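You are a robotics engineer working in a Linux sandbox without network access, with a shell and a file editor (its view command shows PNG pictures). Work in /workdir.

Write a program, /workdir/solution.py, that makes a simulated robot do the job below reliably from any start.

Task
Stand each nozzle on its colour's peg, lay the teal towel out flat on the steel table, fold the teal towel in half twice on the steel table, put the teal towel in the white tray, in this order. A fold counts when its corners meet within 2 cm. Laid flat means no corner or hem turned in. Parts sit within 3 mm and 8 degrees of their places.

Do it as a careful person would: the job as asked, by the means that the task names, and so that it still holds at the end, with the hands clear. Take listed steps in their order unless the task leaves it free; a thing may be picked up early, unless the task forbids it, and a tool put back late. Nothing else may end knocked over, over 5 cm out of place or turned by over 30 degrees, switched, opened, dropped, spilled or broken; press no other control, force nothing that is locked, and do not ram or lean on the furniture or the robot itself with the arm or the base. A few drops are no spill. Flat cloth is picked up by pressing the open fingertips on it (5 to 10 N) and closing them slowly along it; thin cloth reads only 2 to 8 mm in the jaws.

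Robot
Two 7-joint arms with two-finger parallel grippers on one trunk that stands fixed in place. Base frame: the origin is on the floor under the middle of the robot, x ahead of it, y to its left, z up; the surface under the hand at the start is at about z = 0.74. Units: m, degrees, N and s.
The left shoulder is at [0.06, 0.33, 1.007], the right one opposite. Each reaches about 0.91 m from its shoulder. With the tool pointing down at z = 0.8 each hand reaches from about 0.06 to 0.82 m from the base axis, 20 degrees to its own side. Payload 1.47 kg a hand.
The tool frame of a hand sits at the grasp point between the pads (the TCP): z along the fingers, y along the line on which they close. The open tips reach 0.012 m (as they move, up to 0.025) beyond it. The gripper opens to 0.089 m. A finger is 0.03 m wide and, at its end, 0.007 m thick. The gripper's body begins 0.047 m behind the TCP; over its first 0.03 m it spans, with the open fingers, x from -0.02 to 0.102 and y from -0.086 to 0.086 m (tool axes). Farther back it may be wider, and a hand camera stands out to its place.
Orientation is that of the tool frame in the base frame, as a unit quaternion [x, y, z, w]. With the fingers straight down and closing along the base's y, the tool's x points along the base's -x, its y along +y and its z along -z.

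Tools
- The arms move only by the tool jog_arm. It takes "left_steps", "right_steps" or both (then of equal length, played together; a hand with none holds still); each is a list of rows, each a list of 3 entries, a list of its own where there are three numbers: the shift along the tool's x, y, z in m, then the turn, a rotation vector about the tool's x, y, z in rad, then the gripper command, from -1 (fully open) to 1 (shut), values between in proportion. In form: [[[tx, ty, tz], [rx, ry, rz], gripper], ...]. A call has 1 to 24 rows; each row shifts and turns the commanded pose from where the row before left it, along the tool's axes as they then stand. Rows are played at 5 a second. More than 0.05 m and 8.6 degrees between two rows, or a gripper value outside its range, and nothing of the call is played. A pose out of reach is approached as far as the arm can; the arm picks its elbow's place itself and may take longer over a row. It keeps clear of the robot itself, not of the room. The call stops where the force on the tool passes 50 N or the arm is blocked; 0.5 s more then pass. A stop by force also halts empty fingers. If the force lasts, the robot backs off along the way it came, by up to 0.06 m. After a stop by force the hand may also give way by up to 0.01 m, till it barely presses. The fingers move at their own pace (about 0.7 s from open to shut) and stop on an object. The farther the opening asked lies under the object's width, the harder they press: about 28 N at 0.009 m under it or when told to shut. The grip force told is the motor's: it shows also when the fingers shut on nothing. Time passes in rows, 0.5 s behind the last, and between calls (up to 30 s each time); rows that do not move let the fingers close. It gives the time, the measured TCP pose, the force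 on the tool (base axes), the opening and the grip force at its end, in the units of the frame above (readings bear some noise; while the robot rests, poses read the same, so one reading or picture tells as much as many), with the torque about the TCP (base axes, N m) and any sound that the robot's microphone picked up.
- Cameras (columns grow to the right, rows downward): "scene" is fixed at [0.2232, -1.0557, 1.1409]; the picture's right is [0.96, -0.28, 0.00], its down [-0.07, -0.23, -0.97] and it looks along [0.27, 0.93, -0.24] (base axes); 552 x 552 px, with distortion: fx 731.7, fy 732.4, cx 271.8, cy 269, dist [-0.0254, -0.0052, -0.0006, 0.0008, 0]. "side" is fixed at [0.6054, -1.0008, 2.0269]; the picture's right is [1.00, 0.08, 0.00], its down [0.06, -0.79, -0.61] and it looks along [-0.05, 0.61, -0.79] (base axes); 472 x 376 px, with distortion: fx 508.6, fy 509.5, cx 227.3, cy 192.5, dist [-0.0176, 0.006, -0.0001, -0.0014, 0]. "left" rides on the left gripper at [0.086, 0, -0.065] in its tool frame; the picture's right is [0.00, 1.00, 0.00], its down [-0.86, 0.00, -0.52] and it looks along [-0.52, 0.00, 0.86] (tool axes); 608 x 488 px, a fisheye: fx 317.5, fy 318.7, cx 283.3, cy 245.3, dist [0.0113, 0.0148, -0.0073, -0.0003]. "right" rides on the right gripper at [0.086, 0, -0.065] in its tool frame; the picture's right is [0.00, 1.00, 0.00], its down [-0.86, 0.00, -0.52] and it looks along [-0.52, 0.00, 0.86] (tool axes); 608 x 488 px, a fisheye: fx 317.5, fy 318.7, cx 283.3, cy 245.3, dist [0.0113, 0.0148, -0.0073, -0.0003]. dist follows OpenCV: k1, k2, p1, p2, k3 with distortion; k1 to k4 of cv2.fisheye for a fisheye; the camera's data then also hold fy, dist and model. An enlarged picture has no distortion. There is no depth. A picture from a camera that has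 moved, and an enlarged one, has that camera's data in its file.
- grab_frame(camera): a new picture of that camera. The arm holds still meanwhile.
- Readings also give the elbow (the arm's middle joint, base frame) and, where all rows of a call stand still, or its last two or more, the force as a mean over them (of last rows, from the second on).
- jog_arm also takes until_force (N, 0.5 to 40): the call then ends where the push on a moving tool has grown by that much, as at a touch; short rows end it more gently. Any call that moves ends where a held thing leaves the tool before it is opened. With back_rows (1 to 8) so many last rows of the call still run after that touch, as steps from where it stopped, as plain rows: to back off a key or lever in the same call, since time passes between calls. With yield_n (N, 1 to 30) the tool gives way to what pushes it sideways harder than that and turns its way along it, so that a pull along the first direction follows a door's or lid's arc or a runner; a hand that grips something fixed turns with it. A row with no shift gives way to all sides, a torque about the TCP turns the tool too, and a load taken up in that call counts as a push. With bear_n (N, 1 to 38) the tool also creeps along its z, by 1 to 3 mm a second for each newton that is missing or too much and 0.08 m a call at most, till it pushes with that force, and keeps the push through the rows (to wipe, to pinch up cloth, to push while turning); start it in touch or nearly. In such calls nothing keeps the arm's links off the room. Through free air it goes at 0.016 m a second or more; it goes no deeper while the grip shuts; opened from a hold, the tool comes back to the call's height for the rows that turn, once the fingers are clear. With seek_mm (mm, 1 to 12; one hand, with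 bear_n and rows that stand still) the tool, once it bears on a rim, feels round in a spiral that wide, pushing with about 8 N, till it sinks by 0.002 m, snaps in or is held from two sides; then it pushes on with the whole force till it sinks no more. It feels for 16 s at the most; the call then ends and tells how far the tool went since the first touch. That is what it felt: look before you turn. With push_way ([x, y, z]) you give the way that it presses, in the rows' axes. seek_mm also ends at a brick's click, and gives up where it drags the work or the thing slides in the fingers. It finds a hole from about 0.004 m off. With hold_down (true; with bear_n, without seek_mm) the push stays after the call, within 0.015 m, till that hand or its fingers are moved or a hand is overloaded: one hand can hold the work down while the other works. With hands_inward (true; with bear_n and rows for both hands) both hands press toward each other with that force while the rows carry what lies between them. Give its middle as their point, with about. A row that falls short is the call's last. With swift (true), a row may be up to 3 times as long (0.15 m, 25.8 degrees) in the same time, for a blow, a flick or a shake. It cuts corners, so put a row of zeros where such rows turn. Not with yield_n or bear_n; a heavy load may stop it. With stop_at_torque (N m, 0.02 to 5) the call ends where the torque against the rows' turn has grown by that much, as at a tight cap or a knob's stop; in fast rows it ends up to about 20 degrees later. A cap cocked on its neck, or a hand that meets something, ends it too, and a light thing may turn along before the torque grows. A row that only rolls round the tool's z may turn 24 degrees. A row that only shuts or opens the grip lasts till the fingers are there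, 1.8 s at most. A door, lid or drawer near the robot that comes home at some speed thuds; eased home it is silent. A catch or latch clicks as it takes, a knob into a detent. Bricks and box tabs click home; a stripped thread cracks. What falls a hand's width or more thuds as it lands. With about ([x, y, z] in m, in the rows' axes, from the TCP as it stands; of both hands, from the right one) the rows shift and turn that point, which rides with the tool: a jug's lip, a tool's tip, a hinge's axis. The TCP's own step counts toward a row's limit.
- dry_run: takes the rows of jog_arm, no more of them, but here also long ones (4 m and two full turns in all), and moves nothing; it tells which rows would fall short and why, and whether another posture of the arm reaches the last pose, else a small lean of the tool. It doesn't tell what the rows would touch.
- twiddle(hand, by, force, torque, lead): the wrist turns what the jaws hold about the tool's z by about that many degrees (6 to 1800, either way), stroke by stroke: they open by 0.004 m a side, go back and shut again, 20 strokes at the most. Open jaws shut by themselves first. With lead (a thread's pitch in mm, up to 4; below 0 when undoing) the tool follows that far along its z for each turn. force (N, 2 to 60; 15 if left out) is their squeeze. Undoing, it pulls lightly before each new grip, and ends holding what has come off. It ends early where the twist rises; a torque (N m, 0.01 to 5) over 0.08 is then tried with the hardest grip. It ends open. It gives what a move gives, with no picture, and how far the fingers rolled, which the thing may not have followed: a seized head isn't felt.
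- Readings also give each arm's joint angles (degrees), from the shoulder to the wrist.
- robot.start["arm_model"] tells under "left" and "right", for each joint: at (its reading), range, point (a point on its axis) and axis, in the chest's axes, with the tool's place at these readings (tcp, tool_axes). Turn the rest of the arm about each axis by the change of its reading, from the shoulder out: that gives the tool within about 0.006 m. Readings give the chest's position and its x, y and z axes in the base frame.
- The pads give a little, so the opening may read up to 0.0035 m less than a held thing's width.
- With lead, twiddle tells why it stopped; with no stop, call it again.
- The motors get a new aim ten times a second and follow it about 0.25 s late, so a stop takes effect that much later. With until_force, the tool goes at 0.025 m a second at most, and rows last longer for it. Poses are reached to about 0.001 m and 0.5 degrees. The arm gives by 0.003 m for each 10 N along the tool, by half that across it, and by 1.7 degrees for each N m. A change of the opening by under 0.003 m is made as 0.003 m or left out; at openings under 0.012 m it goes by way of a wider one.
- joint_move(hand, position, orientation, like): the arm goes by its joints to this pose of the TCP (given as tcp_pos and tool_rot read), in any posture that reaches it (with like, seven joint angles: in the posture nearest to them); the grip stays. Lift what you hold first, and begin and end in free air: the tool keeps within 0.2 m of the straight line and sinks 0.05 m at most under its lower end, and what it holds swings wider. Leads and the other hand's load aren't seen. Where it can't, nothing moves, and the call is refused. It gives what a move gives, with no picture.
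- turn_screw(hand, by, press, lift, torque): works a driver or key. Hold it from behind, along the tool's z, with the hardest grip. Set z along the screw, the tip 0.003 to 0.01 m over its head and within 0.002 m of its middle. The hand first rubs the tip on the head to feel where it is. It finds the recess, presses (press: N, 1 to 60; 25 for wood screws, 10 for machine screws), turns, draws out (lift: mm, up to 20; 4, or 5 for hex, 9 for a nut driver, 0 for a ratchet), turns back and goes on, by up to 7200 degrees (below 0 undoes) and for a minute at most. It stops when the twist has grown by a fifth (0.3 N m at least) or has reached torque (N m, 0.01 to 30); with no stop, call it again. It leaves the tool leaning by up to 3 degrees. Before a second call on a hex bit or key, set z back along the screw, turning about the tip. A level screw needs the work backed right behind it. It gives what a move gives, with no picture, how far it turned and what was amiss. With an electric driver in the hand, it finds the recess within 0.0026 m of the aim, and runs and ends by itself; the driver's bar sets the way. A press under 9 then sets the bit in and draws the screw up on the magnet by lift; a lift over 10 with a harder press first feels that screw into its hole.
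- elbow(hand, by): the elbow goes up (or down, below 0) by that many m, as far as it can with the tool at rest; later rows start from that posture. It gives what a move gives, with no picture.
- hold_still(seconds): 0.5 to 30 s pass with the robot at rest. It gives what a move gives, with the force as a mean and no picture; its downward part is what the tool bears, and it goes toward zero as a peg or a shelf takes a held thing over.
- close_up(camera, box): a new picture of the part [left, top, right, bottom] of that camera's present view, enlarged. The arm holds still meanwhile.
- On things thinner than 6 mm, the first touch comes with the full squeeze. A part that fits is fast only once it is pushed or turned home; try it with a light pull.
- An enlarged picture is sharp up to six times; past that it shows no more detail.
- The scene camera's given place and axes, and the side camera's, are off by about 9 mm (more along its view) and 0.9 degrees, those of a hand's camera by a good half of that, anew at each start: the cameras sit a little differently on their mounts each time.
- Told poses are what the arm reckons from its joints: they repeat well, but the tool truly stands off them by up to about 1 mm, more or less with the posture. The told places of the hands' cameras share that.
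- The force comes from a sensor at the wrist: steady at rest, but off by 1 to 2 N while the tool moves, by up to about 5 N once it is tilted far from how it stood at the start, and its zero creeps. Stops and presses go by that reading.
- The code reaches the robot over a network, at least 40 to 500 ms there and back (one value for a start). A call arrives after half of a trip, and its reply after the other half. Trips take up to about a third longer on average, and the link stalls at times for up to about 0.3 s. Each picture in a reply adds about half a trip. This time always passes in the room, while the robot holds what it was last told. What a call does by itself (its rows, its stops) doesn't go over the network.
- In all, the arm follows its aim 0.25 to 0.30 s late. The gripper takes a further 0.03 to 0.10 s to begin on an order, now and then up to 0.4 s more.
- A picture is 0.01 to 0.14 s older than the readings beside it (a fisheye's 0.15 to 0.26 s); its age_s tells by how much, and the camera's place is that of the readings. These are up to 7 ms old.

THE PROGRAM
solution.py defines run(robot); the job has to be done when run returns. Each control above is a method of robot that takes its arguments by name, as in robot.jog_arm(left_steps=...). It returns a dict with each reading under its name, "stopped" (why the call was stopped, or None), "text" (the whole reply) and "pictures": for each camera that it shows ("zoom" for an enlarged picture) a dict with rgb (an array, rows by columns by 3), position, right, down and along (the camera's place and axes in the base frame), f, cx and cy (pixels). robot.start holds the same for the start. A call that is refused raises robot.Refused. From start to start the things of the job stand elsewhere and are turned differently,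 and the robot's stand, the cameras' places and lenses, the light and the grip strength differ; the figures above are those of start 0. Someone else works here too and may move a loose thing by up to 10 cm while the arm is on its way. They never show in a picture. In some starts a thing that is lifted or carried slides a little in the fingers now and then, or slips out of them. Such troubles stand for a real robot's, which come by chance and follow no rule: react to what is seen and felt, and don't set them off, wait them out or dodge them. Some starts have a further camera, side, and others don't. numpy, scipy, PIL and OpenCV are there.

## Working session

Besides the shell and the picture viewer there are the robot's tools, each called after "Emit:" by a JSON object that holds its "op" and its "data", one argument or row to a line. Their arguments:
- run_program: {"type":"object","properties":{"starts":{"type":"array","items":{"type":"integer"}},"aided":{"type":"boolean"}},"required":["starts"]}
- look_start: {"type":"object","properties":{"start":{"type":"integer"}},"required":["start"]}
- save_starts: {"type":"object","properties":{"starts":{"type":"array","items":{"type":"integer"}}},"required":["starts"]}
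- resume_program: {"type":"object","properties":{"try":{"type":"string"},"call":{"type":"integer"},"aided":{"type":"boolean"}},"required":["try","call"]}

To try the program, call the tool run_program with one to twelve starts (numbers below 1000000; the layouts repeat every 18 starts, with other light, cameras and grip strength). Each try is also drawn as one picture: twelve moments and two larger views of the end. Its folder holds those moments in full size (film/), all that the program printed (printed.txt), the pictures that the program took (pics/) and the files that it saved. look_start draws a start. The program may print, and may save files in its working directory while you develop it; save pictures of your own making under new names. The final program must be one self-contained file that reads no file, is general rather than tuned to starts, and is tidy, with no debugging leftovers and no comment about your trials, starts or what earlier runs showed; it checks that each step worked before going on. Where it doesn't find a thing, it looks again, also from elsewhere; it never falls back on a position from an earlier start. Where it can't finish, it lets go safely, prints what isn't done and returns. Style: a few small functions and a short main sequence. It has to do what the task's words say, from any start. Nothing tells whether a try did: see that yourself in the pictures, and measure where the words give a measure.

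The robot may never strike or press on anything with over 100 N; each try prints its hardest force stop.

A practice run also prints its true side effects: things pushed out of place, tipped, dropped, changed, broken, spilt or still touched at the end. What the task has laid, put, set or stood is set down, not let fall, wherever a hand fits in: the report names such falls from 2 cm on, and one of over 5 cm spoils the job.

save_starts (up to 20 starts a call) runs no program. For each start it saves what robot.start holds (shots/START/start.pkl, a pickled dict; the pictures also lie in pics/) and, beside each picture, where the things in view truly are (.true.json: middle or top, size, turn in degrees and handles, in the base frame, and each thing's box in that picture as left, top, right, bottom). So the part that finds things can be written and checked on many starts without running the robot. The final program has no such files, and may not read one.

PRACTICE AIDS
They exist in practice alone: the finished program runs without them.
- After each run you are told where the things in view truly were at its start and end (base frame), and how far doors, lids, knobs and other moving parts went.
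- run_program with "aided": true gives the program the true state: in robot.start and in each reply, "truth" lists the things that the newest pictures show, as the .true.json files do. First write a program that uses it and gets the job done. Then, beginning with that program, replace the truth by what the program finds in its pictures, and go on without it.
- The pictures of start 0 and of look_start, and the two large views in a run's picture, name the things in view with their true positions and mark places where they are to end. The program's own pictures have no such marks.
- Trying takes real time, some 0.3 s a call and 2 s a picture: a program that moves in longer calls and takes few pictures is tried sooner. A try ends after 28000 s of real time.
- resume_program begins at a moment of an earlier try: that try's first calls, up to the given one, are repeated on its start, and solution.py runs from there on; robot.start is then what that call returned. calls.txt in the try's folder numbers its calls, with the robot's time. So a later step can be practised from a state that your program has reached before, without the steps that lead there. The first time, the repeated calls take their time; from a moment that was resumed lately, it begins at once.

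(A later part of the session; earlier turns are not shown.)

Emit:
{"op": "run_program", "data": {
  "starts": [108,109,110,111,112,113,114,115,116,117,118,119],
  "aided": true
}}

```text
start 108: the program ran to its end; ended at 389 s after 216 calls; force stops 0; side effects: none; picture: runs/042_start108/film.png
truly, at the start (base frame, m): red flow nozzle middle [0.508, 0.223, 0.762], turned -17.0 degrees; yellow flow nozzle middle [0.687, 0.114, 0.762], turned -131.0 degrees; green flow nozzle middle [0.502, 0.321, 0.762], turned 97.0 degrees; blue flow nozzle middle [0.498, 0.133, 0.762], turned 19.0 degrees; teal towel middle [0.648, -0.072, 0.758], its own corners [[0.592, -0.059, 0.741], [0.521, -0.165, 0.741], [0.639, -0.17, 0.764], [0.765, 0.013, 0.741]], 34% lying open; steel table top [0.735, -0.05, 0.74], turned -90.0 degrees; white tray top [0.615, -0.365, 0.744], turned -90.0 degrees; white tray middle [0.615, -0.365, 0.752], turned -90.0 degrees
truly, at the end (base frame, m): red flow nozzle middle [0.589, 0.336, 0.772], turned -17.0 degrees; yellow flow nozzle middle [0.589, 0.282, 0.772], turned -131.0 degrees; green flow nozzle middle [0.591, 0.228, 0.772], turned 97.0 degrees; blue flow nozzle middle [0.591, 0.175, 0.772], turned 18.0 degrees; teal towel middle [0.551, -0.179, 0.749], its own corners [[0.415, -0.149, 0.74], [0.489, -0.203, 0.75], [0.48, -0.241, 0.741], [0.423, -0.142, 0.747]], 25% lying open; steel table top [0.735, -0.05, 0.74], turned -90.0 degrees; white tray top [0.615, -0.367, 0.744], turned -90.0 degrees; white tray middle [0.615, -0.367, 0.752], turned -90.0 degrees; bench multimeter range knob middle [0.629, -0.638, 0.949], turned to 0.0 degrees (shut 0.0, open 180.0); cordless soldering iron middle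 [0.402, -0.68, 0.909], turned -6.0 degrees
truly, parts that move: bench multimeter range knob turns from 0 (shut) to 180 (open) degrees: 0 at the start, 0 to 0 on the way, 0 at the end
Done.

start 109: the program ran to its end; ended at 634 s after 349 calls; force stops 0; side effects: dr tray was pushed out of place; picture: runs/042_start109/film.png
truly, at the start (base frame, m): red flow nozzle middle [0.52, 0.223, 0.762], turned 56.0 degrees; yellow flow nozzle middle [0.599, 0.421, 0.762], turned 132.0 degrees; green flow nozzle middle [0.503, 0.281, 0.762], turned -149.0 degrees; blue flow nozzle middle [0.661, 0.227, 0.762], turned 146.0 degrees; teal towel middle [0.637, -0.069, 0.761], its own corners [[0.581, -0.064, 0.741], [0.526, -0.116, 0.761], [0.616, -0.151, 0.746], [0.713, -0.047, 0.796]], 26% lying open; steel table top [0.735, -0.05, 0.74], turned -90.0 degrees; white tray top [0.615, -0.365, 0.744], turned -90.0 degrees; white tray middle [0.615, -0.365, 0.752], turned -90.0 degrees
truly, at the end (base frame, m): red flow nozzle middle [0.591, 0.335, 0.772], turned 56.0 degrees; yellow flow nozzle middle [0.591, 0.283, 0.772], turned 132.0 degrees; green flow nozzle middle [0.591, 0.227, 0.772], turned -149.0 degrees; blue flow nozzle middle [0.591, 0.174, 0.772], turned 146.0 degrees; teal towel middle [0.672, -0.086, 0.748], its own corners [[0.518, 0.023, 0.741], [0.7, 0.114, 0.744], [0.811, -0.193, 0.741], [0.728, -0.264, 0.741]], 53% lying open; steel table top [0.735, -0.05, 0.74], turned -90.0 degrees; white tray top [0.615, -0.43, 0.744], turned -90.0 degrees; white tray middle [0.615, -0.43, 0.752], turned -90.0 degrees; bench multimeter range knob middle [0.629, -0.638, 0.949], turned to 0.0 degrees (shut 0.0, open 180.0);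 cordless soldering iron middle [0.402, -0.68, 0.909], turned -6.0 degrees
truly, parts that move: bench multimeter range knob turns from 0 (shut) to 180 (open) degrees: 0 at the start, 0 to 0 on the way, 0 at the end
Stopped, as time. Not done: towel laid flat, folded twice and in the tray; tray back in its place.

start 110: the program ran to its end; ended at 781 s after 419 calls; force stops 0; side effects: none; picture: runs/042_start110/film.png
truly, at the start (base frame, m): red flow nozzle middle [0.455, 0.295, 0.762], turned -86.0 degrees; yellow flow nozzle middle [0.472, 0.504, 0.762], turned -88.0 degrees; green flow nozzle middle [0.47, 0.398, 0.762], turned -141.0 degrees; blue flow nozzle middle [0.602, 0.534, 0.762], turned 27.0 degrees; teal towel middle [0.622, 0.03, 0.759], its own corners [[0.569, 0.037, 0.741], [0.513, -0.012, 0.763], [0.607, -0.059, 0.741], [0.755, 0.074, 0.741]], 27% lying open; steel table top [0.685, 0.05, 0.74], turned -90.0 degrees; white tray top [0.565, -0.265, 0.744], turned -90.0 degrees; white tray middle [0.565, -0.265, 0.752], turned -90.0 degrees
truly, at the end (base frame, m): red flow nozzle middle [0.54, 0.436, 0.772], turned -86.0 degrees; yellow flow nozzle middle [0.539, 0.383, 0.772], turned -89.0 degrees; green flow nozzle middle [0.541, 0.328, 0.772], turned -141.0 degrees; blue flow nozzle middle [0.54, 0.275, 0.772], turned 27.0 degrees; teal towel middle [0.466, -0.073, 0.746], its own corners [[0.373, -0.139, 0.733], [0.366, -0.129, 0.74], [0.348, -0.094, 0.709], [0.396, -0.059, 0.749]], 26% lying open; steel table top [0.685, 0.05, 0.74], turned -90.0 degrees; white tray top [0.565, -0.271, 0.744], turned -90.0 degrees; white tray middle [0.565, -0.271, 0.752], turned -90.0 degrees; bench multimeter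 range knob middle [0.579, -0.538, 0.949], turned to 0.0 degrees (shut 0.0, open 180.0); cordless soldering iron middle [0.352, -0.58, 0.909], turned -6.0 degrees; reel of solder middle [0.36, -0.65, 0.911], turned -90.0 degrees
truly, parts that move: bench multimeter range knob turns from 0 (shut) to 180 (open) degrees: 0 at the start, 0 to 0 on the way, 0 at the end
Done.

start 111: the program ran to its end; ended at 567 s after 335 calls; force stops 0; side effects: none; picture: runs/042_start111/film.png
truly, at the start (base frame, m): red flow nozzle middle [0.454, 0.302, 0.762], turned -29.0 degrees; yellow flow nozzle middle [0.479, 0.218, 0.762], turned -18.0 degrees; green flow nozzle middle [0.478, 0.17, 0.762], turned 177.0 degrees; blue flow nozzle middle [0.471, 0.113, 0.762], turned 170.0 degrees; teal towel middle [0.635, -0.034, 0.759], its own corners [[0.594, -0.055, 0.741], [0.586, -0.169, 0.741], [0.659, -0.111, 0.769], [0.711, 0.063, 0.741]], 29% lying open; steel table top [0.685, -0.05, 0.74], turned -90.0 degrees; white tray top [0.565, -0.365, 0.744], turned -90.0 degrees; white tray middle [0.565, -0.365, 0.752], turned -90.0 degrees
truly, at the end (base frame, m): red flow nozzle middle [0.541, 0.335, 0.772], turned -28.0 degrees; yellow flow nozzle middle [0.54, 0.281, 0.772], turned -17.0 degrees; green flow nozzle middle [0.54, 0.227, 0.772], turned 155.0 degrees; blue flow nozzle middle [0.541, 0.175, 0.772], turned 171.0 degrees; teal towel middle [0.512, -0.172, 0.746], its own corners [[0.428, -0.247, 0.744], [0.411, -0.216, 0.741], [0.383, -0.181, 0.744], [0.428, -0.226, 0.753]], 27% lying open; steel table top [0.685, -0.05, 0.74], turned -90.0 degrees; white tray top [0.566, -0.369, 0.744], turned -90.0 degrees; white tray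 middle [0.566, -0.369, 0.752], turned -90.0 degrees
truly, parts that move: bench multimeter range knob turns from 0 (shut) to 180 (open) degrees: 0 at the start, 0 to 0 on the way, 0 at the end
Done.

start 112: the program ran to its end; ended at 663 s after 299 calls; force stops 0; side effects: dr tray was pushed out of place; picture: runs/042_start112/film.png
truly, at the start (base frame, m): red flow nozzle middle [0.451, 0.119, 0.762], turned -81.0 degrees; yellow flow nozzle middle [0.449, 0.305, 0.762], turned 35.0 degrees; green flow nozzle middle [0.572, 0.403, 0.762], turned -21.0 degrees; blue flow nozzle middle [0.44, 0.241, 0.762], turned 55.0 degrees; teal towel middle [0.641, -0.079, 0.757], its own corners [[0.59, -0.061, 0.741], [0.557, -0.184, 0.741], [0.627, -0.207, 0.741], [0.743, -0.017, 0.741]], 35% lying open; steel table top [0.685, -0.05, 0.74], turned -90.0 degrees; white tray top [0.565, -0.365, 0.744], turned -90.0 degrees; white tray middle [0.565, -0.365, 0.752], turned -90.0 degrees
truly, at the end (base frame, m): red flow nozzle middle [0.539, 0.336, 0.772], turned -79.0 degrees; yellow flow nozzle middle [0.539, 0.282, 0.772], turned 36.0 degrees; green flow nozzle middle [0.54, 0.228, 0.772], turned -28.0 degrees; blue flow nozzle middle [0.539, 0.174, 0.772], turned 55.0 degrees; teal towel middle [0.542, -0.082, 0.741], its own corners [[0.681, 0.117, 0.741], [0.41, 0.108, 0.752], [0.41, -0.281, 0.741], [0.669, -0.264, 0.741]], 100% lying open; steel table top [0.685, -0.05, 0.74], turned -90.0 degrees; white tray top [0.563, -0.435, 0.744], turned -90.0 degrees; white tray middle [0.563, -0.435, 0.752], turned -90.0 degrees; bench multimeter range knob middle [0.579, -0.638, 0.949], turned to 0.0 degrees (shut 0.0, open 180.0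)
truly, parts that move: bench multimeter range knob turns from 0 (shut) to 180 (open) degrees: 0 at the start, 0 to 0 on the way, 0 at the end
Stopped, as time. Not done: towel laid flat, folded twice and in the tray; tray back in its place.

start 113: the program ran to its end; ended at 484 s after 275 calls; force stops 0; side effects: none; picture: runs/042_start113/film.png
truly, at the start (base frame, m): red flow nozzle middle [0.558, 0.416, 0.762], turned 67.0 degrees; yellow flow nozzle middle [0.392, 0.169, 0.762], turned -164.0 degrees; green flow nozzle middle [0.422, 0.32, 0.762], turned 140.0 degrees; blue flow nozzle middle [0.407, 0.232, 0.762], turned 162.0 degrees; teal towel middle [0.579, -0.021, 0.762], its own corners [[0.531, -0.014, 0.741], [0.5, -0.122, 0.741], [0.57, -0.111, 0.741], [0.701, 0.064, 0.741]], 29% lying open; steel table top [0.635, -0.05, 0.74], turned -90.0 degrees; white tray top [0.515, -0.365, 0.744], turned -90.0 degrees; white tray middle [0.515, -0.365, 0.752], turned -90.0 degrees
truly, at the end (base frame, m): red flow nozzle middle [0.49, 0.337, 0.772], turned 68.0 degrees; yellow flow nozzle middle [0.49, 0.283, 0.772], turned 178.0 degrees; green flow nozzle middle [0.491, 0.228, 0.772], turned 139.0 degrees; blue flow nozzle middle [0.49, 0.173, 0.772], turned 163.0 degrees; teal towel middle [0.466, -0.183, 0.745], its own corners [[0.363, -0.222, 0.741], [0.38, -0.238, 0.741], [0.37, -0.249, 0.741], [0.362, -0.246, 0.741]], 26% lying open; steel table top [0.635, -0.05, 0.74], turned -90.0 degrees; white tray top [0.516, -0.369, 0.744], turned -90.0 degrees; white tray middle [0.516, -0.369, 0.752], turned -90.0 degrees
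truly, parts that move: bench multimeter range knob turns from 0 (shut) to 180 (open) degrees: 0 at the start, 0 to 0 on the way, 0 at the end
Done.

start 114: the program ran to its end; ended at 708 s after 416 calls; force stops 0; side effects: none; picture: runs/042_start114/film.png
truly, at the start (base frame, m): red flow nozzle middle [0.412, 0.389, 0.762], turned -8.0 degrees; yellow flow nozzle middle [0.49, 0.384, 0.762], turned 162.0 degrees; green flow nozzle middle [0.477, 0.226, 0.762], turned -67.0 degrees; blue flow nozzle middle [0.454, 0.284, 0.762], turned -94.0 degrees; teal towel middle [0.636, -0.061, 0.762], its own corners [[0.584, -0.056, 0.741], [0.565, -0.156, 0.741], [0.653, -0.118, 0.742], [0.747, 0.047, 0.741]], 31% lying open; steel table top [0.685, -0.05, 0.74], turned -90.0 degrees; white tray top [0.565, -0.365, 0.744], turned -90.0 degrees
truly, at the end (base frame, m): red flow nozzle middle [0.54, 0.336, 0.772], turned -9.0 degrees; yellow flow nozzle middle [0.539, 0.282, 0.772], turned 163.0 degrees; green flow nozzle middle [0.54, 0.228, 0.772], turned -68.0 degrees; blue flow nozzle middle [0.539, 0.173, 0.772], turned -104.0 degrees; teal towel middle [0.512, -0.171, 0.751], its own corners [[0.436, -0.242, 0.741], [0.487, -0.091, 0.742], [0.366, -0.212, 0.737], [0.437, -0.225, 0.743]], 29% lying open; steel table top [0.685, -0.05, 0.74], turned -90.0 degrees; white tray top [0.561, -0.368, 0.744], turned -92.0 degrees; white tray middle [0.561, -0.368, 0.752], turned -92.0 degrees; bench multimeter range knob middle [0.579, -0.638, 0.949], turned to 0.0 degrees (shut 0.0, open 180.0)
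truly, parts that move: bench multimeter range knob turns from 0 (shut) to 180 (open) degrees: 0 at the start, 0 to 0 on the way, 0 at the end
Done.

start 115: the program ran to its end; ended at 649 s after 364 calls; force stops 0; side effects: none; picture: runs/042_start115/film.png
truly, at the start (base frame, m): red flow nozzle middle [0.419, 0.269, 0.762], turned 77.0 degrees; yellow flow nozzle middle [0.561, 0.27, 0.762], turned -36.0 degrees; green flow nozzle middle [0.422, 0.199, 0.762], turned -99.0 degrees; blue flow nozzle middle [0.373, 0.344, 0.762], turned 17.0 degrees; teal towel middle [0.534, 0.033, 0.759], its own corners [[0.476, 0.027, 0.741], [0.473, -0.086, 0.741], [0.542, -0.054, 0.762], [0.631, 0.151, 0.741]], 31% lying open; steel table top [0.635, 0.0, 0.74], turned -90.0 degrees; white tray top [0.515, -0.315, 0.744], turned -90.0 degrees; white tray middle [0.515, -0.315, 0.752], turned -90.0 degrees
truly, at the end (base frame, m): red flow nozzle middle [0.49, 0.386, 0.772], turned 77.0 degrees; yellow flow nozzle middle [0.49, 0.331, 0.772], turned -40.0 degrees; green flow nozzle middle [0.49, 0.277, 0.772], turned -100.0 degrees; blue flow nozzle middle [0.491, 0.224, 0.772], turned 16.0 degrees; teal towel middle [0.46, -0.131, 0.744], its own corners [[0.359, -0.186, 0.741], [0.374, -0.193, 0.741], [0.373, -0.197, 0.746], [0.358, -0.194, 0.742]], 26% lying open; steel table top [0.635, 0.0, 0.74], turned -90.0 degrees; white tray top [0.517, -0.319, 0.744], turned -92.0 degrees; white tray middle [0.517, -0.319, 0.752], turned -92.0 degrees; bench multimeter range knob middle [0.529, -0.588, 0.949], turned to 0.0 degrees (shut 0.0, open 180.0); cordless soldering iron middle [0.302, -0.63, 0.909], turned -6.0 degrees
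truly, parts that move: bench multimeter range knob turns from 0 (shut) to 180 (open) degrees: 0 at the start, 0 to 0 on the way, 0 at the end
Done.

start 116: the program ran to its end; ended at 662 s after 326 calls; force stops 0; side effects: dr tray was pushed out of place; picture: runs/042_start116/film.png
truly, at the start (base frame, m): red flow nozzle middle [0.389, 0.36, 0.762], turned -161.0 degrees; yellow flow nozzle middle [0.467, 0.163, 0.762], turned 143.0 degrees; green flow nozzle middle [0.467, 0.485, 0.762], turned -126.0 degrees; blue flow nozzle middle [0.417, 0.454, 0.762], turned 87.0 degrees; teal towel middle [0.587, 0.005, 0.761], its own corners [[0.543, -0.003, 0.741], [0.546, -0.133, 0.741], [0.636, -0.086, 0.742], [0.531, 0.056, 0.752]], 26% lying open; steel table top [0.635, 0.0, 0.74], turned -90.0 degrees; white tray top [0.515, -0.315, 0.744], turned -90.0 degrees; white tray middle [0.515, -0.315, 0.752], turned -90.0 degrees
truly, at the end (base frame, m): red flow nozzle middle [0.491, 0.387, 0.772], turned -161.0 degrees; yellow flow nozzle middle [0.49, 0.333, 0.772], turned 142.0 degrees; green flow nozzle middle [0.49, 0.279, 0.772], turned -126.0 degrees; blue flow nozzle middle [0.491, 0.225, 0.772], turned 88.0 degrees; teal towel middle [0.492, -0.033, 0.743], its own corners [[0.377, -0.234, 0.741], [0.55, -0.223, 0.744], [0.548, 0.165, 0.741], [0.367, 0.161, 0.741]], 80% lying open; steel table top [0.635, 0.0, 0.74], turned -90.0 degrees; white tray top [0.509, -0.39, 0.744], turned -91.0 degrees; white tray middle [0.509, -0.39, 0.752], turned -91.0 degrees; bench multimeter range knob middle [0.529, -0.588, 0.949], turned to 0.0 degrees (shut 0.0, open 180.0); cordless soldering iron middle [0.302, -0.63, 0.909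], turned -6.0 degrees
truly, parts that move: bench multimeter range knob turns from 0 (shut) to 180 (open) degrees: 0 at the start, 0 to 0 on the way, 0 at the end
Stopped, as time. Not done: towel laid flat, folded twice and in the tray; tray back in its place.

start 117: the program ran to its end; ended at 629 s after 357 calls; force stops 0; side effects: dr tray was pushed out of place; picture: runs/042_start117/film.png
truly, at the start (base frame, m): red flow nozzle middle [0.368, 0.346, 0.762], turned 87.0 degrees; yellow flow nozzle middle [0.353, 0.177, 0.762], turned 102.0 degrees; green flow nozzle middle [0.327, 0.288, 0.762], turned -72.0 degrees; blue flow nozzle middle [0.525, 0.152, 0.762], turned 106.0 degrees; teal towel middle [0.513, -0.079, 0.759], its own corners [[0.466, -0.067, 0.741], [0.412, -0.176, 0.741], [0.498, -0.184, 0.741], [0.535, -0.035, 0.81]], 28% lying open; steel table top [0.585, -0.05, 0.74], turned -90.0 degrees; white tray top [0.465, -0.365, 0.744], turned -90.0 degrees; white tray middle [0.465, -0.365, 0.752], turned -90.0 degrees
truly, at the end (base frame, m): red flow nozzle middle [0.441, 0.337, 0.772], turned 87.0 degrees; yellow flow nozzle middle [0.44, 0.283, 0.772], turned 103.0 degrees; green flow nozzle middle [0.441, 0.228, 0.772], turned -72.0 degrees; blue flow nozzle middle [0.44, 0.175, 0.772], turned 106.0 degrees; teal towel middle [0.503, -0.093, 0.744], its own corners [[0.535, 0.153, 0.743], [0.355, -0.016, 0.741], [0.553, -0.316, 0.757], [0.386, -0.201, 0.752]], 55% lying open; steel table top [0.585, -0.05, 0.74], turned -90.0 degrees; white tray top [0.465, -0.435, 0.744], turned -91.0 degrees; white tray middle [0.465, -0.435, 0.752], turned -91.0 degrees; bench multimeter range knob middle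 [0.479, -0.638, 0.949], turned to 0.0 degrees (shut 0.0, open 180.0)
truly, parts that move: bench multimeter range knob turns from 0 (shut) to 180 (open) degrees: 0 at the start, 0 to 0 on the way, 0 at the end
Stopped, as time. Not done: towel laid flat, folded twice and in the tray; tray back in its place.

start 118: the program ran to its end; ended at 421 s after 269 calls; force stops 0; side effects: none; picture: runs/042_start118/film.png
truly, at the start (base frame, m): red flow nozzle middle [0.516, 0.21, 0.762], turned 70.0 degrees; yellow flow nozzle middle [0.346, 0.194, 0.762], turned -46.0 degrees; green flow nozzle middle [0.359, 0.3, 0.762], turned -140.0 degrees; blue flow nozzle middle [0.344, 0.112, 0.762], turned 57.0 degrees; teal towel middle [0.532, 0.004, 0.759], its own corners [[0.476, 0.003, 0.741], [0.438, -0.102, 0.741], [0.54, -0.09, 0.741], [0.562, 0.047, 0.776]], 32% lying open; steel table top [0.585, -0.05, 0.74], turned -90.0 degrees; white tray top [0.465, -0.365, 0.744], turned -90.0 degrees; white tray middle [0.465, -0.365, 0.752], turned -90.0 degrees
truly, at the end (base frame, m): red flow nozzle middle [0.439, 0.336, 0.772], turned 70.0 degrees; yellow flow nozzle middle [0.439, 0.282, 0.772], turned -48.0 degrees; green flow nozzle middle [0.441, 0.227, 0.772], turned -140.0 degrees; blue flow nozzle middle [0.441, 0.173, 0.772], turned 57.0 degrees; teal towel middle [0.458, -0.364, 0.747], its own corners [[0.357, -0.301, 0.75], [0.361, -0.301, 0.754], [0.367, -0.298, 0.745], [0.36, -0.301, 0.748]], 27% lying open; steel table top [0.585, -0.05, 0.74], turned -90.0 degrees; white tray top [0.465, -0.367, 0.744], turned -90.0 degrees; white tray middle [0.465, -0.367, 0.752], turned -90.0 degrees; bench multimeter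 range knob middle [0.479, -0.638, 0.949], turned to 0.0 degrees (shut 0.0, open 180.0)
truly, parts that move: bench multimeter range knob turns from 0 (shut) to 180 (open) degrees: 0 at the start, 0 to 0 on the way, 0 at the end
Done.

start 119: the program ran to its end; ended at 673 s after 401 calls; force stops 0; side effects: dr tray was pushed out of place; picture: runs/042_start119/film.png
truly, at the start (base frame, m): red flow nozzle middle [0.509, 0.322, 0.762], turned 158.0 degrees; yellow flow nozzle middle [0.477, 0.247, 0.762], turned 104.0 degrees; green flow nozzle middle [0.477, 0.17, 0.762], turned 45.0 degrees; blue flow nozzle middle [0.482, 0.382, 0.762], turned -98.0 degrees; teal towel middle [0.635, -0.014, 0.755], its own corners [[0.581, -0.004, 0.741], [0.536, -0.121, 0.741], [0.635, -0.141, 0.741], [0.797, 0.061, 0.741]], 40% lying open; steel table top [0.735, 0.0, 0.74], turned -90.0 degrees; white tray top [0.615, -0.315, 0.744], turned -90.0 degrees; white tray middle [0.615, -0.315, 0.752], turned -90.0 degrees
truly, at the end (base frame, m): red flow nozzle middle [0.591, 0.385, 0.772], turned 161.0 degrees; yellow flow nozzle middle [0.591, 0.332, 0.772], turned 104.0 degrees; green flow nozzle middle [0.591, 0.278, 0.772], turned -106.0 degrees; blue flow nozzle middle [0.591, 0.224, 0.772], turned 75.0 degrees; teal towel middle [0.66, -0.006, 0.745], its own corners [[0.587, -0.084, 0.741], [0.698, -0.241, 0.741], [0.478, 0.072, 0.744], [0.698, 0.227, 0.745]], 65% lying open; steel table top [0.735, 0.0, 0.74], turned -90.0 degrees; white tray top [0.615, -0.394, 0.744], turned -93.0 degrees; white tray middle [0.615, -0.394, 0.752], turned -93.0 degrees; bench multimeter range knob middle [0.629, -0.588, 0.949], turned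 to 0.0 degrees (shut 0.0, open 180.0); cordless soldering iron middle [0.402, -0.63, 0.909], turned -6.0 degrees
truly, parts that move: bench multimeter range knob turns from 0 (shut) to 180 (open) degrees: 0 at the start, 0 to 0 on the way, 0 at the end
Stopped, as time. Not done: towel laid flat, folded twice and in the tray; tray back in its place.
```

```bash
cd /workdir/dev; python f3.py 42; grep -c leant ../runs/042*/trace.txt; for r in ../runs/042*; do echo $r; grep -E "scoop|X over|X result|ease" $r/log.txt | cut -c1-150 | head -20; done
```

```text
042_start108  {limit:620 seed:0}
   188 F1 top-bottom [-11,2,1] [-2,1,2] [0.397,0.138] fill 0.964 lifted [0.0023,0.0023]
   204 FOLD2 max 114 [[-36,28,0],[28,-64,1],[-28,34,7],[38,-28,10]] [0.261,0.123] fill 0.805 lifted [0.012]
042_start109  {limit:620 seed:10}
042_start110  {limit:620 seed:11}
   302 F1 top-bottom [-2,1,2] [-6,-5,1] [0.394,0.14] fill 0.976 lifted [0.0026,0.0026]
   318 FOLD2 max 97 [[12,-24,1],[-31,15,1],[-7,71,5],[7,-15,11]] [0.218,0.137] fill 0.915 lifted [0.0067]
   331 FOLD2 max 96 [[10,-26,1],[-32,16,1],[-4,70,7],[4,-16,11]] [0.22,0.139] fill 0.897 lifted [0.0019]
   344 FOLD2 max 90 [[-35,16,-2],[4,-26,1],[1,64,7],[-1,-16,11]] [0.22,0.138] fill 0.894 lifted [0.0026]
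   357 FOLD2 max 90 [[-35,17,-6],[2,-26,1],[3,64,7],[-2,-17,11]] [0.22,0.138] fill 0.892 lifted [0.0026]
   371 END max 90 [[-32,18,-13],[2,-28,1],[4,62,7],[-2,-18,11]] [0.214,0.146] fill 0.886 lifted [0.0026]
   388 END max 88 [[-28,17,-17],[3,-28,1],[16,59,8],[-3,-17,11]] [0.204,0.143] fill 0.897 lifted [0.0026]
   404 END max 85 [[-22,18,-31],[4,-28,-7],[-4,-18,0],[26,52,9]] [0.196,0.142] fill 0.889 lifted [0.0026]
042_start111  {limit:620 seed:2}
   282 F1 top-bottom [-3,-1,1] [-5,-6,9] [0.395,0.139] fill 0.969 lifted [0.0024,0.0024]
   298 FOLD2 max 85 [[-2,0,1],[18,-34,3],[-36,30,4],[2,0,9]] [0.23,0.148] fill 0.794 lifted [0.0044]
   310 FOLD2 max 83 [[-2,1,1],[16,-34,4],[-34,32,5],[2,-1,10]] [0.228,0.151] fill 0.787 lifted [0.0044]
   323 FOLD2 max 85 [[-8,6,1],[10,-32,3],[-36,40,4],[8,-6,12]] [0.234,0.151] fill 0.765 lifted [0.0024]
042_start112  {limit:620 seed:5}
042_start113  {limit:620 seed:4}
   195 F1 top-bottom [-3,-1,2] [-3,-4,1] [0.397,0.14] fill 0.964 lifted [0.0024,0.0024]
   211 FOLD2 max 33 [[0,20,1],[18,4,1],[0,-4,1],[0,-12,2]] [0.207,0.149] fill 0.911 lifted [0.0036]
   223 FOLD2 max 33 [[0,21,1],[18,4,1],[-2,-4,1],[0,-12,2]] [0.21,0.15] fill 0.901 lifted [0.0036]
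   235 FOLD2 max 32 [[2,20,1],[18,4,1],[-2,-4,1],[-2,-12,2]] [0.209,0.15] fill 0.904 lifted [0.0036]
   247 FOLD2 max 32 [[0,20,1],[18,4,1],[0,-4,1],[0,-12,2]] [0.211,0.15] fill 0.899 lifted [0.0036]
   260 END max 41 [[-4,20,1],[13,4,1],[4,-20,1],[-5,-4,1]] [0.211,0.162] fill 0.869 lifted [0.0036]
042_start114  {limit:620 seed:7}
   388 F1 top-bottom [-2,-2,2] [3,6,0] [0.396,0.142] fill 0.962 lifted [0.0024,0.0024]
   404 FOLD2 max 173 [[-71,5,-3],[-1,-23,1],[44,134,2],[1,-5,3]] [0.219,0.202] fill 0.656 lifted [0.012]
042_start115  {limit:620 seed:6}
   219 F1 top-bottom [-6,5,2] [-3,0,2] [0.394,0.139] fill 0.98 lifted [0.0023,0.0023]
   235 FOLD2 max 17 [[0,9,1],[15,1,1],[-1,-1,2],[0,-4,4]] [0.2,0.141] fill 0.954 lifted [0.0041]
   247 FOLD2 max 18 [[-4,10,1],[12,2,1],[-4,-2,2],[4,-6,5]] [0.204,0.142] fill 0.943 lifted [0.0041]
   260 FOLD2 max 20 [[-5,10,1],[10,1,1],[-6,-1,2],[5,-7,5]] [0.206,0.142] fill 0.948 lifted [0.0023]
   272 FOLD2 max 21 [[-6,9,1],[10,1,1],[-6,-1,2],[6,-9,5]] [0.209,0.143] fill 0.943 lifted [0.0023]
   285 END max 21 [[-6,9,1],[10,1,1],[-6,-1,2],[6,-9,5]] [0.211,0.148] fill 0.931 lifted [0.0023]
   301 END max 24 [[-6,10,1],[8,2,1],[-8,-2,2],[6,-10,5]] [0.212,0.148] fill 0.93 lifted [0.0023]
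   317 END max 25 [[-7,9,1],[8,1,1],[-8,-1,2],[7,-11,5]] [0.211,0.149] fill 0.937 lifted [0.0023]
   333 END max 25 [[-8,9,1],[8,1,1],[-8,-1,2],[8,-11,5]] [0.21,0.148] fill 0.94 lifted [0.0023]
   349 END max 25 [[-8,8,1],[8,2,1],[-8,-2,2],[8,-10,5]] [0.212,0.149] fill 0.928 lifted [0.0023]
042_start116  {limit:620 seed:8}
042_start117  {limit:620 seed:1}
042_start118  {limit:620 seed:3}
   176 F1 top-bottom [-2,0,5] [-2,2,1] [0.394,0.141] fill 0.964 lifted [0.0025,0.0025]
   192 FOLD2 max 19 [[3,7,1],[-1,-6,2],[1,6,4],[-2,-10,7]] [0.2,0.151] fill 0.936 lifted [0.0044]
   208 FOLD2 max 17 [[10,6,1],[2,0,3],[-2,0,4],[-2,-3,8]] [0.2,0.14] fill 0.974 lifted [0.0047]
   224 FOLD2 max 12 [[9,0,1],[0,4,3],[0,0,4],[0,0,9]] [0.201,0.138] fill 0.975 lifted [0.0044]
   240 FOLD2 max 16 [[13,1,1],[-1,-7,1],[-1,0,2],[1,0,7]] [0.2,0.138] fill 0.98 lifted [0.0068]
   257 END max 12 [[7,3,5],[-1,0,8],[-3,0,10],[1,0,14]] [0.206,0.142] fill 0.974 lifted [0.0036]
042_start119  {limit:620 seed:9}
../runs/042_start108/trace.txt:0
../runs/042_start109/trace.txt:0
../runs/042_start110/trace.txt:0
../runs/042_start111/trace.txt:0
../runs/042_start112/trace.txt:0
../runs/042_start113/trace.txt:0
../runs/042_start114/trace.txt:0
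../runs/042_start115/trace.txt:0
../runs/042_start116/trace.txt:0
../runs/042_start117/trace.txt:0
../runs/042_start118/trace.txt:0
../runs/042_start119/trace.txt:0
../runs/042_start108
[0 0s]   ease left [51.0,-15.0,-28.0,112.0,-7.0,81.0,-156.0] [7.0,-13.0,10.0,113.0,2.0,80.0,-164.0] [-0.7203,-0.7203] 2 2
[25 36s]   ease left [-10.0,22.0,10.0,113.0,-5.0,46.0,3.0] [8.0,22.0,-10.0,113.0,5.0,46.0,-4.0] [-0.8723,-0.8723] 1 1
../runs/042_start109
[0 0s]   ease left [79.0,69.0,-129.0,108.0,54.0,117.0,134.0] [79.0,69.0,-129.0,108.0,54.0,117.0,134.0] [3.0,3.0] 0 2
[1 1s]   ease left [86.0,62.0,-127.0,110.0,49.0,110.0,99.0] [86.0,62.0,-127.0,110.0,49.0,110.0,99.0] [2.8792,2.8792] 0 8
[2 4s]   ease left [109.0,40.0,-118.0,120.0,35.0,83.0,-21.0] [109.0,40.0,-118.0,120.0,35.0,83.0,-21.0] [2.3505,2.3505] 0 5
[4 5s]   ease left [67.0,28.0,-64.0,98.0,26.0,71.0,-93.0] [35.0,16.0,-23.0,100.0,7.0,66.0,-80.0] [-1.0832,-0.7061] 5 5
[8 10s]   ease left [38.0,20.0,-31.0,114.0,14.0,44.0,-1.0] [-0.0,18.0,9.0,114.0,-5.0,43.0,12.0] [-0.6512,-0.6512] 4 4
[60 72s]   ease left [-8.0,22.0,1.0,110.0,-11.0,48.0,-90.0] [11.0,23.0,-19.0,110.0,-1.0,47.0,-96.0] [-0.815,-0.815] 1 1
[74 89s]   ease left [28.0,-8.0,-18.0,126.0,-6.0,49.0,14.0] [-7.0,-8.0,17.0,126.0,0.0,49.0,9.0] [-0.8091,-0.8091] 5 5
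[77 94s]   ease right [48.0,-18.0,-46.0,124.0,-17.0,50.0,10.0] [34.0,-14.0,-34.0,124.0,-11.0,48.0,5.0] [-0.6867,-0.6611] 6 6
[138 218s]   ease left [-19.0,-32.0,19.0,126.0,10.0,85.0,-4.0] [-4.0,-31.0,8.0,126.0,4.0,84.0,2.0] [-0.8296,-0.5023] 7 7
[169 278s]   ease right [31.0,21.0,10.0,56.0,-5.0,75.0,-80.0] [36.0,21.0,3.0,56.0,-1.0,75.0,-82.0] [-1.974,-0.7114] 18 18
[173 287s]   ease left [-19.0,-32.0,19.0,126.0,10.0,85.0,-4.0] [-4.0,-31.0,8.0,126.0,4.0,84.0,3.0] [-0.8262,-0.5051] 7 7
[226 383s]   ease left [-3.0,63.0,49.0,55.0,-41.0,72.0,-40.0] [5.0,58.0,29.0,56.0,-22.0,67.0,-47.0] [-0.9075,-0.8961] 7 7
[275 480s]   ease left [16.0,28.0,44.0,57.0,-27.0,65.0,9.0] [43.0,24.0,-0.0,56.0,0.0,63.0,-2.0] [-1.9367,-1.018] 18 18
[309 545s]   ease left [29.0,-3.0,0.0,114.0,-4.0,48.0,31.0] [0.0,-3.0,28.0,113.0,-2.0,48.0,30.0] [-0.9493,-0.916] 7 7
[322 573s]   ease right [19.0,22.0,30.0,57.0,-14.0,75.0,-1.0] [39.0,21.0,-1.0,56.0,1.0,75.0,-7.0] [-1.9482,-1.2167] 18 18
../runs/042_start110
[93 141s]   ease right [32.0,23.0,22.0,55.0,-11.0,73.0,96.0] [47.0,22.0,-1.0,55.0,0.0,73.0,91.0] [-1.9851,-1.1346] 18 18
[133 227s]   ease left [-11.0,-29.0,37.0,136.0,11.0,50.0,19.0] [8.0,-25.0,20.0,137.0,-1.0,49.0,28.0] [-1.0612,-0.7461] 6 6
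[162 293s]   ease right [37.0,22.0,15.0,56.0,-7.0,72.0,-71.0] [47.0,22.0,-1.0,55.0,0.0,73.0,-74.0] [-1.9922,-1.107] 18 18
[196 364s]   ease left [-14.0,-27.0,44.0,148.0,23.0,54.0,14.0] [-1.0,-23.0,32.0,149.0,15.0,52.0,19.0] [-0.7511,-0.6903] 11 11
[216 402s]   ease right [34.0,23.0,18.0,54.0,-9.0,74.0,4.0] [49.0,22.0,-5.0,55.0,2.0,73.0,0.0] [-1.7932,-1.7931] 18 18
[222 415s]   ease left [-11.0,-30.0,37.0,137.0,12.0,50.0,18.0] [8.0,-25.0,21.0,137.0,-1.0,49.0,28.0] [-1.1196,-0.9259] 8 8
[318 614s] scoop 0.02 0.03 0
[331 636s] scoop 0.02 0.035 5
[344 659s] scoop 0.016 0.03 5
[359 683s] scoop 0.016 0.03 5
[376 711s] scoop 0.02 0.03 0
[393 739s] scoop 0.02 0.035 5
[407 761s] X result False
../runs/042_start111
[100 147s]   ease right [29.0,18.0,17.0,56.0,-7.0,85.0,89.0] [40.0,18.0,2.0,55.0,-1.0,85.0,86.0] [-2.0071,-0.8397] 18 18
[153 246s]   ease left [-5.0,-16.0,44.0,126.0,-2.0,50.0,40.0] [15.0,-12.0,25.0,125.0,-10.0,51.0,46.0] [-0.9683,-0.9189] 6 6
[182 304s]   ease right [22.0,21.0,29.0,54.0,-13.0,87.0,92.0] [42.0,18.0,-2.0,55.0,1.0,85.0,86.0] [-1.9097,-1.3409] 18 18
[229 388s]   ease left [-11.0,14.0,49.0,84.0,-10.0,87.0,38.0] [8.0,11.0,26.0,84.0,-5.0,87.0,34.0] [-0.9958,-0.7513] 9 9
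[298 511s] scoop 0.02 0.03 0
[310 529s] scoop 0.02 0.035 5
../runs/042_start112
[145 295s]   ease right [25.0,19.0,24.0,56.0,-10.0,85.0,0.0] [40.0,19.0,1.0,55.0,-0.0,85.0,-4.0] [-2.0285,-0.9459] 18 18
[179 386s]   ease right [28.0,19.0,19.0,55.0,-8.0,86.0,-76.0] [44.0,19.0,-4.0,55.0,2.0,85.0,-80.0] [-1.7974,-1.6954] 18 18
[185 401s]   ease left [-14.0,-18.0,52.0,125.0,3.0,51.0,37.0] [13.0,-13.0,27.0,125.0,-9.0,51.0,46.0] [-0.8909,-0.8539] 6 6
../runs/042_start113
[0 0s]   ease left [22.0,-25.0,-5.0,124.0,-2.0,80.0,-162.0] [0.0,-25.0,12.0,124.0,5.0,80.0,-169.0] [-0.7448,-0.7448] 2 2
[31 42s]   ease left [-24.0,-11.0,50.0,147.0,12.0,40.0,62.0] [-4.0,-8.0,29.0,148.0,6.0,40.0,66.0] [-0.8767,-0.8054] 3 3
[63 87s]   ease left [-8.0,18.0,1.0,120.0,-13.0,41.0,-87.0] [11.0,19.0,-19.0,121.0,-3.0,40.0,-94.0] [-0.7968,-0.7968] 1 1
[76 106s]   ease left [13.0,-27.0,-0.0,144.0,-4.0,51.0,15.0] [-0.0,-28.0,12.0,144.0,4.0,52.0,9.0] [-0.7731,-0.712] 3 3
[106 164s]   ease left [2.0,-23.0,40.0,131.0,2.0,52.0,41.0] [15.0,-20.0,29.0,131.0,-5.0,52.0,46.0] [-0.8116,-0.6967] 7 7
[178 298s]   ease left [-7.0,-24.0,38.0,129.0,14.0,50.0,24.0] [13.0,-20.0,21.0,130.0,4.0,48.0,32.0] [-1.1497,-0.9195] 6 6
[211 375s] scoop 0.016 0.03 5
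[223 394s] scoop 0.02 0.03 0
[235 415s] scoop 0.02 0.035 5
[249 438s] scoop 0.02 0.035 5
[263 461s] X result False
../runs/042_start114
[28 34s]   ease left [19.0,-17.0,-8.0,135.0,-6.0,50.0,16.0] [-15.0,-19.0,24.0,135.0,7.0,50.0,5.0] [-1.1126,-0.7944] 5 5
[38 47s]   ease left [-15.0,14.0,14.0,124.0,-5.0,42.0,2.0] [12.0,14.0,-13.0,125.0,5.0,42.0,-4.0] [-0.8238,-0.8238] 1 1
[83 103s]   ease left [15.0,-17.0,-4.0,136.0,-5.0,50.0,14.0] [-5.0,-17.0,15.0,136.0,3.0,50.0,8.0] [-0.9799,-0.9674] 4 4
[127 192s]   ease left [-6.0,42.0,36.0,84.0,-27.0,63.0,57.0] [3.0,39.0,23.0,84.0,-17.0,60.0,52.0] [-1.0346,-0.6783] 6 6
[161 248s]   ease left [-6.0,-16.0,44.0,125.0,-2.0,50.0,40.0] [15.0,-12.0,26.0,125.0,-10.0,51.0,46.0] [-0.9395,-0.8873] 6 6
[212 342s]   ease left [-11.0,-15.0,40.0,122.0,8.0,48.0,25.0] [10.0,-12.0,21.0,122.0,1.0,47.0,31.0] [-1.1363,-0.966] 6 6
[306 513s]   ease left [-4.0,40.0,32.0,84.0,-24.0,62.0,79.0] [6.0,38.0,19.0,85.0,-14.0,60.0,74.0] [-1.179,-0.789] 6 6
../runs/042_start115
[85 130s]   ease left [-8.0,-30.0,32.0,134.0,19.0,51.0,15.0] [5.0,-27.0,22.0,134.0,10.0,50.0,21.0] [-1.0392,-0.7343] 6 6
[96 149s]   ease left [28.0,21.0,32.0,56.0,-14.0,80.0,156.0] [48.0,19.0,2.0,56.0,-1.0,79.0,150.0] [-2.0153,-0.8146] 18 18
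[129 216s]   ease right [-4.0,20.0,39.0,131.0,-21.0,35.0,-92.0] [15.0,16.0,20.0,132.0,-10.0,33.0,-99.0] [-1.1954,-0.9733] 24 24
[133 227s]   ease right [32.0,19.0,23.0,56.0,-9.0,85.0,152.0] [48.0,18.0,-1.0,55.0,0.0,85.0,148.0] [-1.9622,-1.2499] 18 18
[202 363s]   ease left [-12.0,-31.0,36.0,134.0,22.0,52.0,12.0] [7.0,-26.0,20.0,134.0,9.0,49.0,22.0] [-1.1558,-0.7246] 6 6
[235 432s] scoop 0.02 0.035 5
[247 452s] scoop 0.016 0.03 5
[260 475s] scoop 0.02 0.03 0
[274 497s] scoop 0.02 0.03 0
[290 522s] scoop 0.02 0.035 5
[306 548s] scoop 0.016 0.03 5
[322 576s] scoop 0.02 0.03 0
[338 604s] scoop 0.02 0.035 5
[352 626s] X result False
../runs/042_start116
[93 166s]   ease right [27.0,20.0,30.0,56.0,-13.0,85.0,98.0] [48.0,17.0,-0.0,58.0,0.0,83.0,93.0] [-1.9761,-1.2217] 18 18
[136 265s]   ease left [-12.0,-31.0,35.0,134.0,22.0,52.0,12.0] [7.0,-26.0,20.0,134.0,9.0,49.0,22.0] [-1.1575,-0.7867] 6 6
[206 398s]   ease left [-4.0,-29.0,29.0,134.0,17.0,51.0,16.0] [15.0,-25.0,13.0,135.0,4.0,49.0,26.0] [-1.4532,-0.8606] 6 6
[217 422s]   ease left [23.0,23.0,41.0,56.0,-19.0,81.0,103.0] [48.0,19.0,2.0,56.0,-1.0,79.0,95.0] [-1.9881,-0.6832] 18 18
[269 539s]   ease right [-7.0,-33.0,24.0,138.0,19.0,52.0,6.0] [12.0,-30.0,8.0,138.0,6.0,50.0,17.0] [-1.6169,-0.9788] 5 5
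[280 560s]   ease right [21.0,22.0,41.0,56.0,-18.0,85.0,101.0] [46.0,17.0,2.0,58.0,-1.0,83.0,93.0] [-1.9925,-0.7974] 18 18
../runs/042_start117
[0 0s]   ease left [28.0,-16.0,-22.0,127.0,-6.0,68.0,-171.0] [21.0,-15.0,-16.0,127.0,-4.0,67.0,-173.0] [0.1573,0.1573] 0 2
[94 128s]   ease right [37.0,14.0,15.0,57.0,-4.0,98.0,95.0] [48.0,13.0,-1.0,58.0,0.0,98.0,93.0] [-1.9426,-1.4053] 18 18
[100 138s]   ease left [10.0,-30.0,37.0,136.0,5.0,55.0,43.0] [23.0,-27.0,26.0,136.0,-4.0,55.0,50.0] [-0.9323,-0.7817] 7 7
[147 232s]   ease left [8.0,-32.0,39.0,136.0,6.0,55.0,42.0] [27.0,-26.0,22.0,136.0,-6.0,55.0,52.0] [-1.0157,-0.9556] 7 7
[157 253s]   ease right [40.0,-27.0,-24.0,119.0,-11.0,86.0,118.0] [25.0,-25.0,-13.0,119.0,-6.0,85.0,113.0] [-1.5421,-0.7819] 9 9
[182 296s]   ease left [13.0,-30.0,35.0,137.0,3.0,55.0,45.0] [32.0,-25.0,19.0,136.0,-9.0,55.0,54.0] [-0.8734,-0.8734] 6 6
[192 314s]   ease right [34.0,-26.0,-21.0,119.0,-9.0,86.0,-104.0] [19.0,-24.0,-10.0,119.0,-4.0,85.0,-109.0] [-1.6993,-1.2335] 9 9
[202 330s]   ease left [14.0,-29.0,23.0,136.0,7.0,51.0,33.0] [21.0,-28.0,17.0,136.0,3.0,50.0,36.0] [-0.6361,-0.5892] 7 7
[205 333s]   ease left [10.0,17.0,32.0,118.0,-12.0,48.0,171.0] [23.0,16.0,19.0,118.0,-7.0,48.0,167.0] [-1.3377,-1.3377] 2 2
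[214 347s]   ease left [35.0,20.0,27.0,55.0,-11.0,88.0,102.0] [56.0,18.0,-4.0,56.0,2.0,86.0,97.0] [-1.8267,-1.8266] 18 18
[221 359s]   ease right [9.0,-52.0,18.0,153.0,7.0,58.0,20.0] [21.0,-50.0,8.0,153.0,-3.0,58.0,29.0] [-1.5677,-0.8669] 8 8
[231 383s]   ease left [40.0,-13.0,-8.0,110.0,-2.0,84.0,77.0] [3.0,-14.0,24.0,110.0,6.0,84.0,71.0] [-1.129,-0.6577] 9 9
[242 401s]   ease left [4.0,-32.0,31.0,136.0,15.0,52.0,27.0] [16.0,-29.0,21.0,136.0,6.0,51.0,34.0] [-0.8349,-0.7082] 5 5
[253 422s]   ease left [27.0,20.0,40.0,57.0,-16.0,87.0,15.0] [52.0,18.0,1.0,56.0,-0.0,86.0,8.0] [-1.9255,-1.0396] 18 18
[260 435s]   ease right [12.0,-51.0,16.0,153.0,5.0,58.0,22.0] [23.0,-49.0,6.0,153.0,-5.0,58.0,30.0] [-1.4554,-0.9066] 8 8
[270 460s]   ease left [37.0,-14.0,-6.0,110.0,-1.0,84.0,-14.0] [-0.0,-15.0,26.0,110.0,7.0,84.0,-21.0] [-1.0578,-0.599] 9 9
[292 503s]   ease right [40.0,13.0,11.0,58.0,-3.0,98.0,150.0] [46.0,13.0,3.0,58.0,-1.0,98.0,148.0] [-1.9529,-0.8517] 18 18
[298 514s]   ease left [-3.0,-38.0,47.0,136.0,17.0,57.0,34.0] [27.0,-26.0,23.0,136.0,-6.0,55.0,52.0] [-1.0434,-0.9069] 6 6
[328 576s]   ease left [33.0,20.0,31.0,56.0,-13.0,87.0,13.0] [53.0,18.0,-0.0,56.0,0.0,86.0,8.0] [-1.9214,-1.3045] 18 18
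[344 608s]   ease left [38.0,-15.0,-8.0,111.0,-2.0,84.0,-15.0] [1.0,-16.0,23.0,111.0,6.0,84.0,-23.0] [-1.1582,-0.7006] 9 9
../runs/042_start118
[0 0s]   ease right [106.0,-39.0,-71.0,118.0,-38.0,79.0,-132.0] [61.0,-10.0,-40.0,121.0,-7.0,67.0,-157.0] [-0.4621,-0.4621] 2 2
[100 124s]   ease right [32.0,15.0,23.0,56.0,-7.0,99.0,97.0] [49.0,14.0,-1.0,56.0,0.0,99.0,93.0] [-1.9422,-1.3913] 18 18
[106 135s]   ease left [3.0,-34.0,43.0,136.0,11.0,56.0,38.0] [28.0,-26.0,23.0,136.0,-6.0,55.0,52.0] [-1.0404,-0.9786] 7 7
[192 287s] scoop 0.02 0.035 5
[199 299s] X over 1
[208 316s] scoop 0.016 0.03 5
[215 327s] X over 1
[224 345s] scoop 0.02 0.03 0
[231 356s] X over 1
[242 375s] scoop 0.02 0.03 0
[257 402s] X result True
../runs/042_start119
[0 0s]   ease left [50.0,-27.0,-27.0,124.0,-12.0,80.0,-152.0] [-1.0,-24.0,14.0,124.0,6.0,79.0,-169.0] [-0.8199,-0.8199] 2 2
[5 8s]   ease left [-28.0,-17.0,34.0,122.0,10.0,72.0,2.0] [0.0,-14.0,9.0,123.0,2.0,71.0,8.0] [-0.6113,-0.6113] 5 5
[226 330s]   ease right [32.0,24.0,15.0,54.0,-8.0,70.0,90.0] [41.0,23.0,0.0,55.0,-0.0,69.0,86.0] [-2.0385,-0.9448] 18 18
[279 434s]   ease left [27.0,26.0,26.0,56.0,-16.0,64.0,95.0] [45.0,24.0,-3.0,56.0,2.0,63.0,87.0] [-1.885,-1.468] 18 18
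[375 612s]   ease right [29.0,24.0,19.0,55.0,-10.0,69.0,145.0] [44.0,23.0,-4.0,55.0,2.0,69.0,141.0] [-1.8505,-1.5465] 18 18
```

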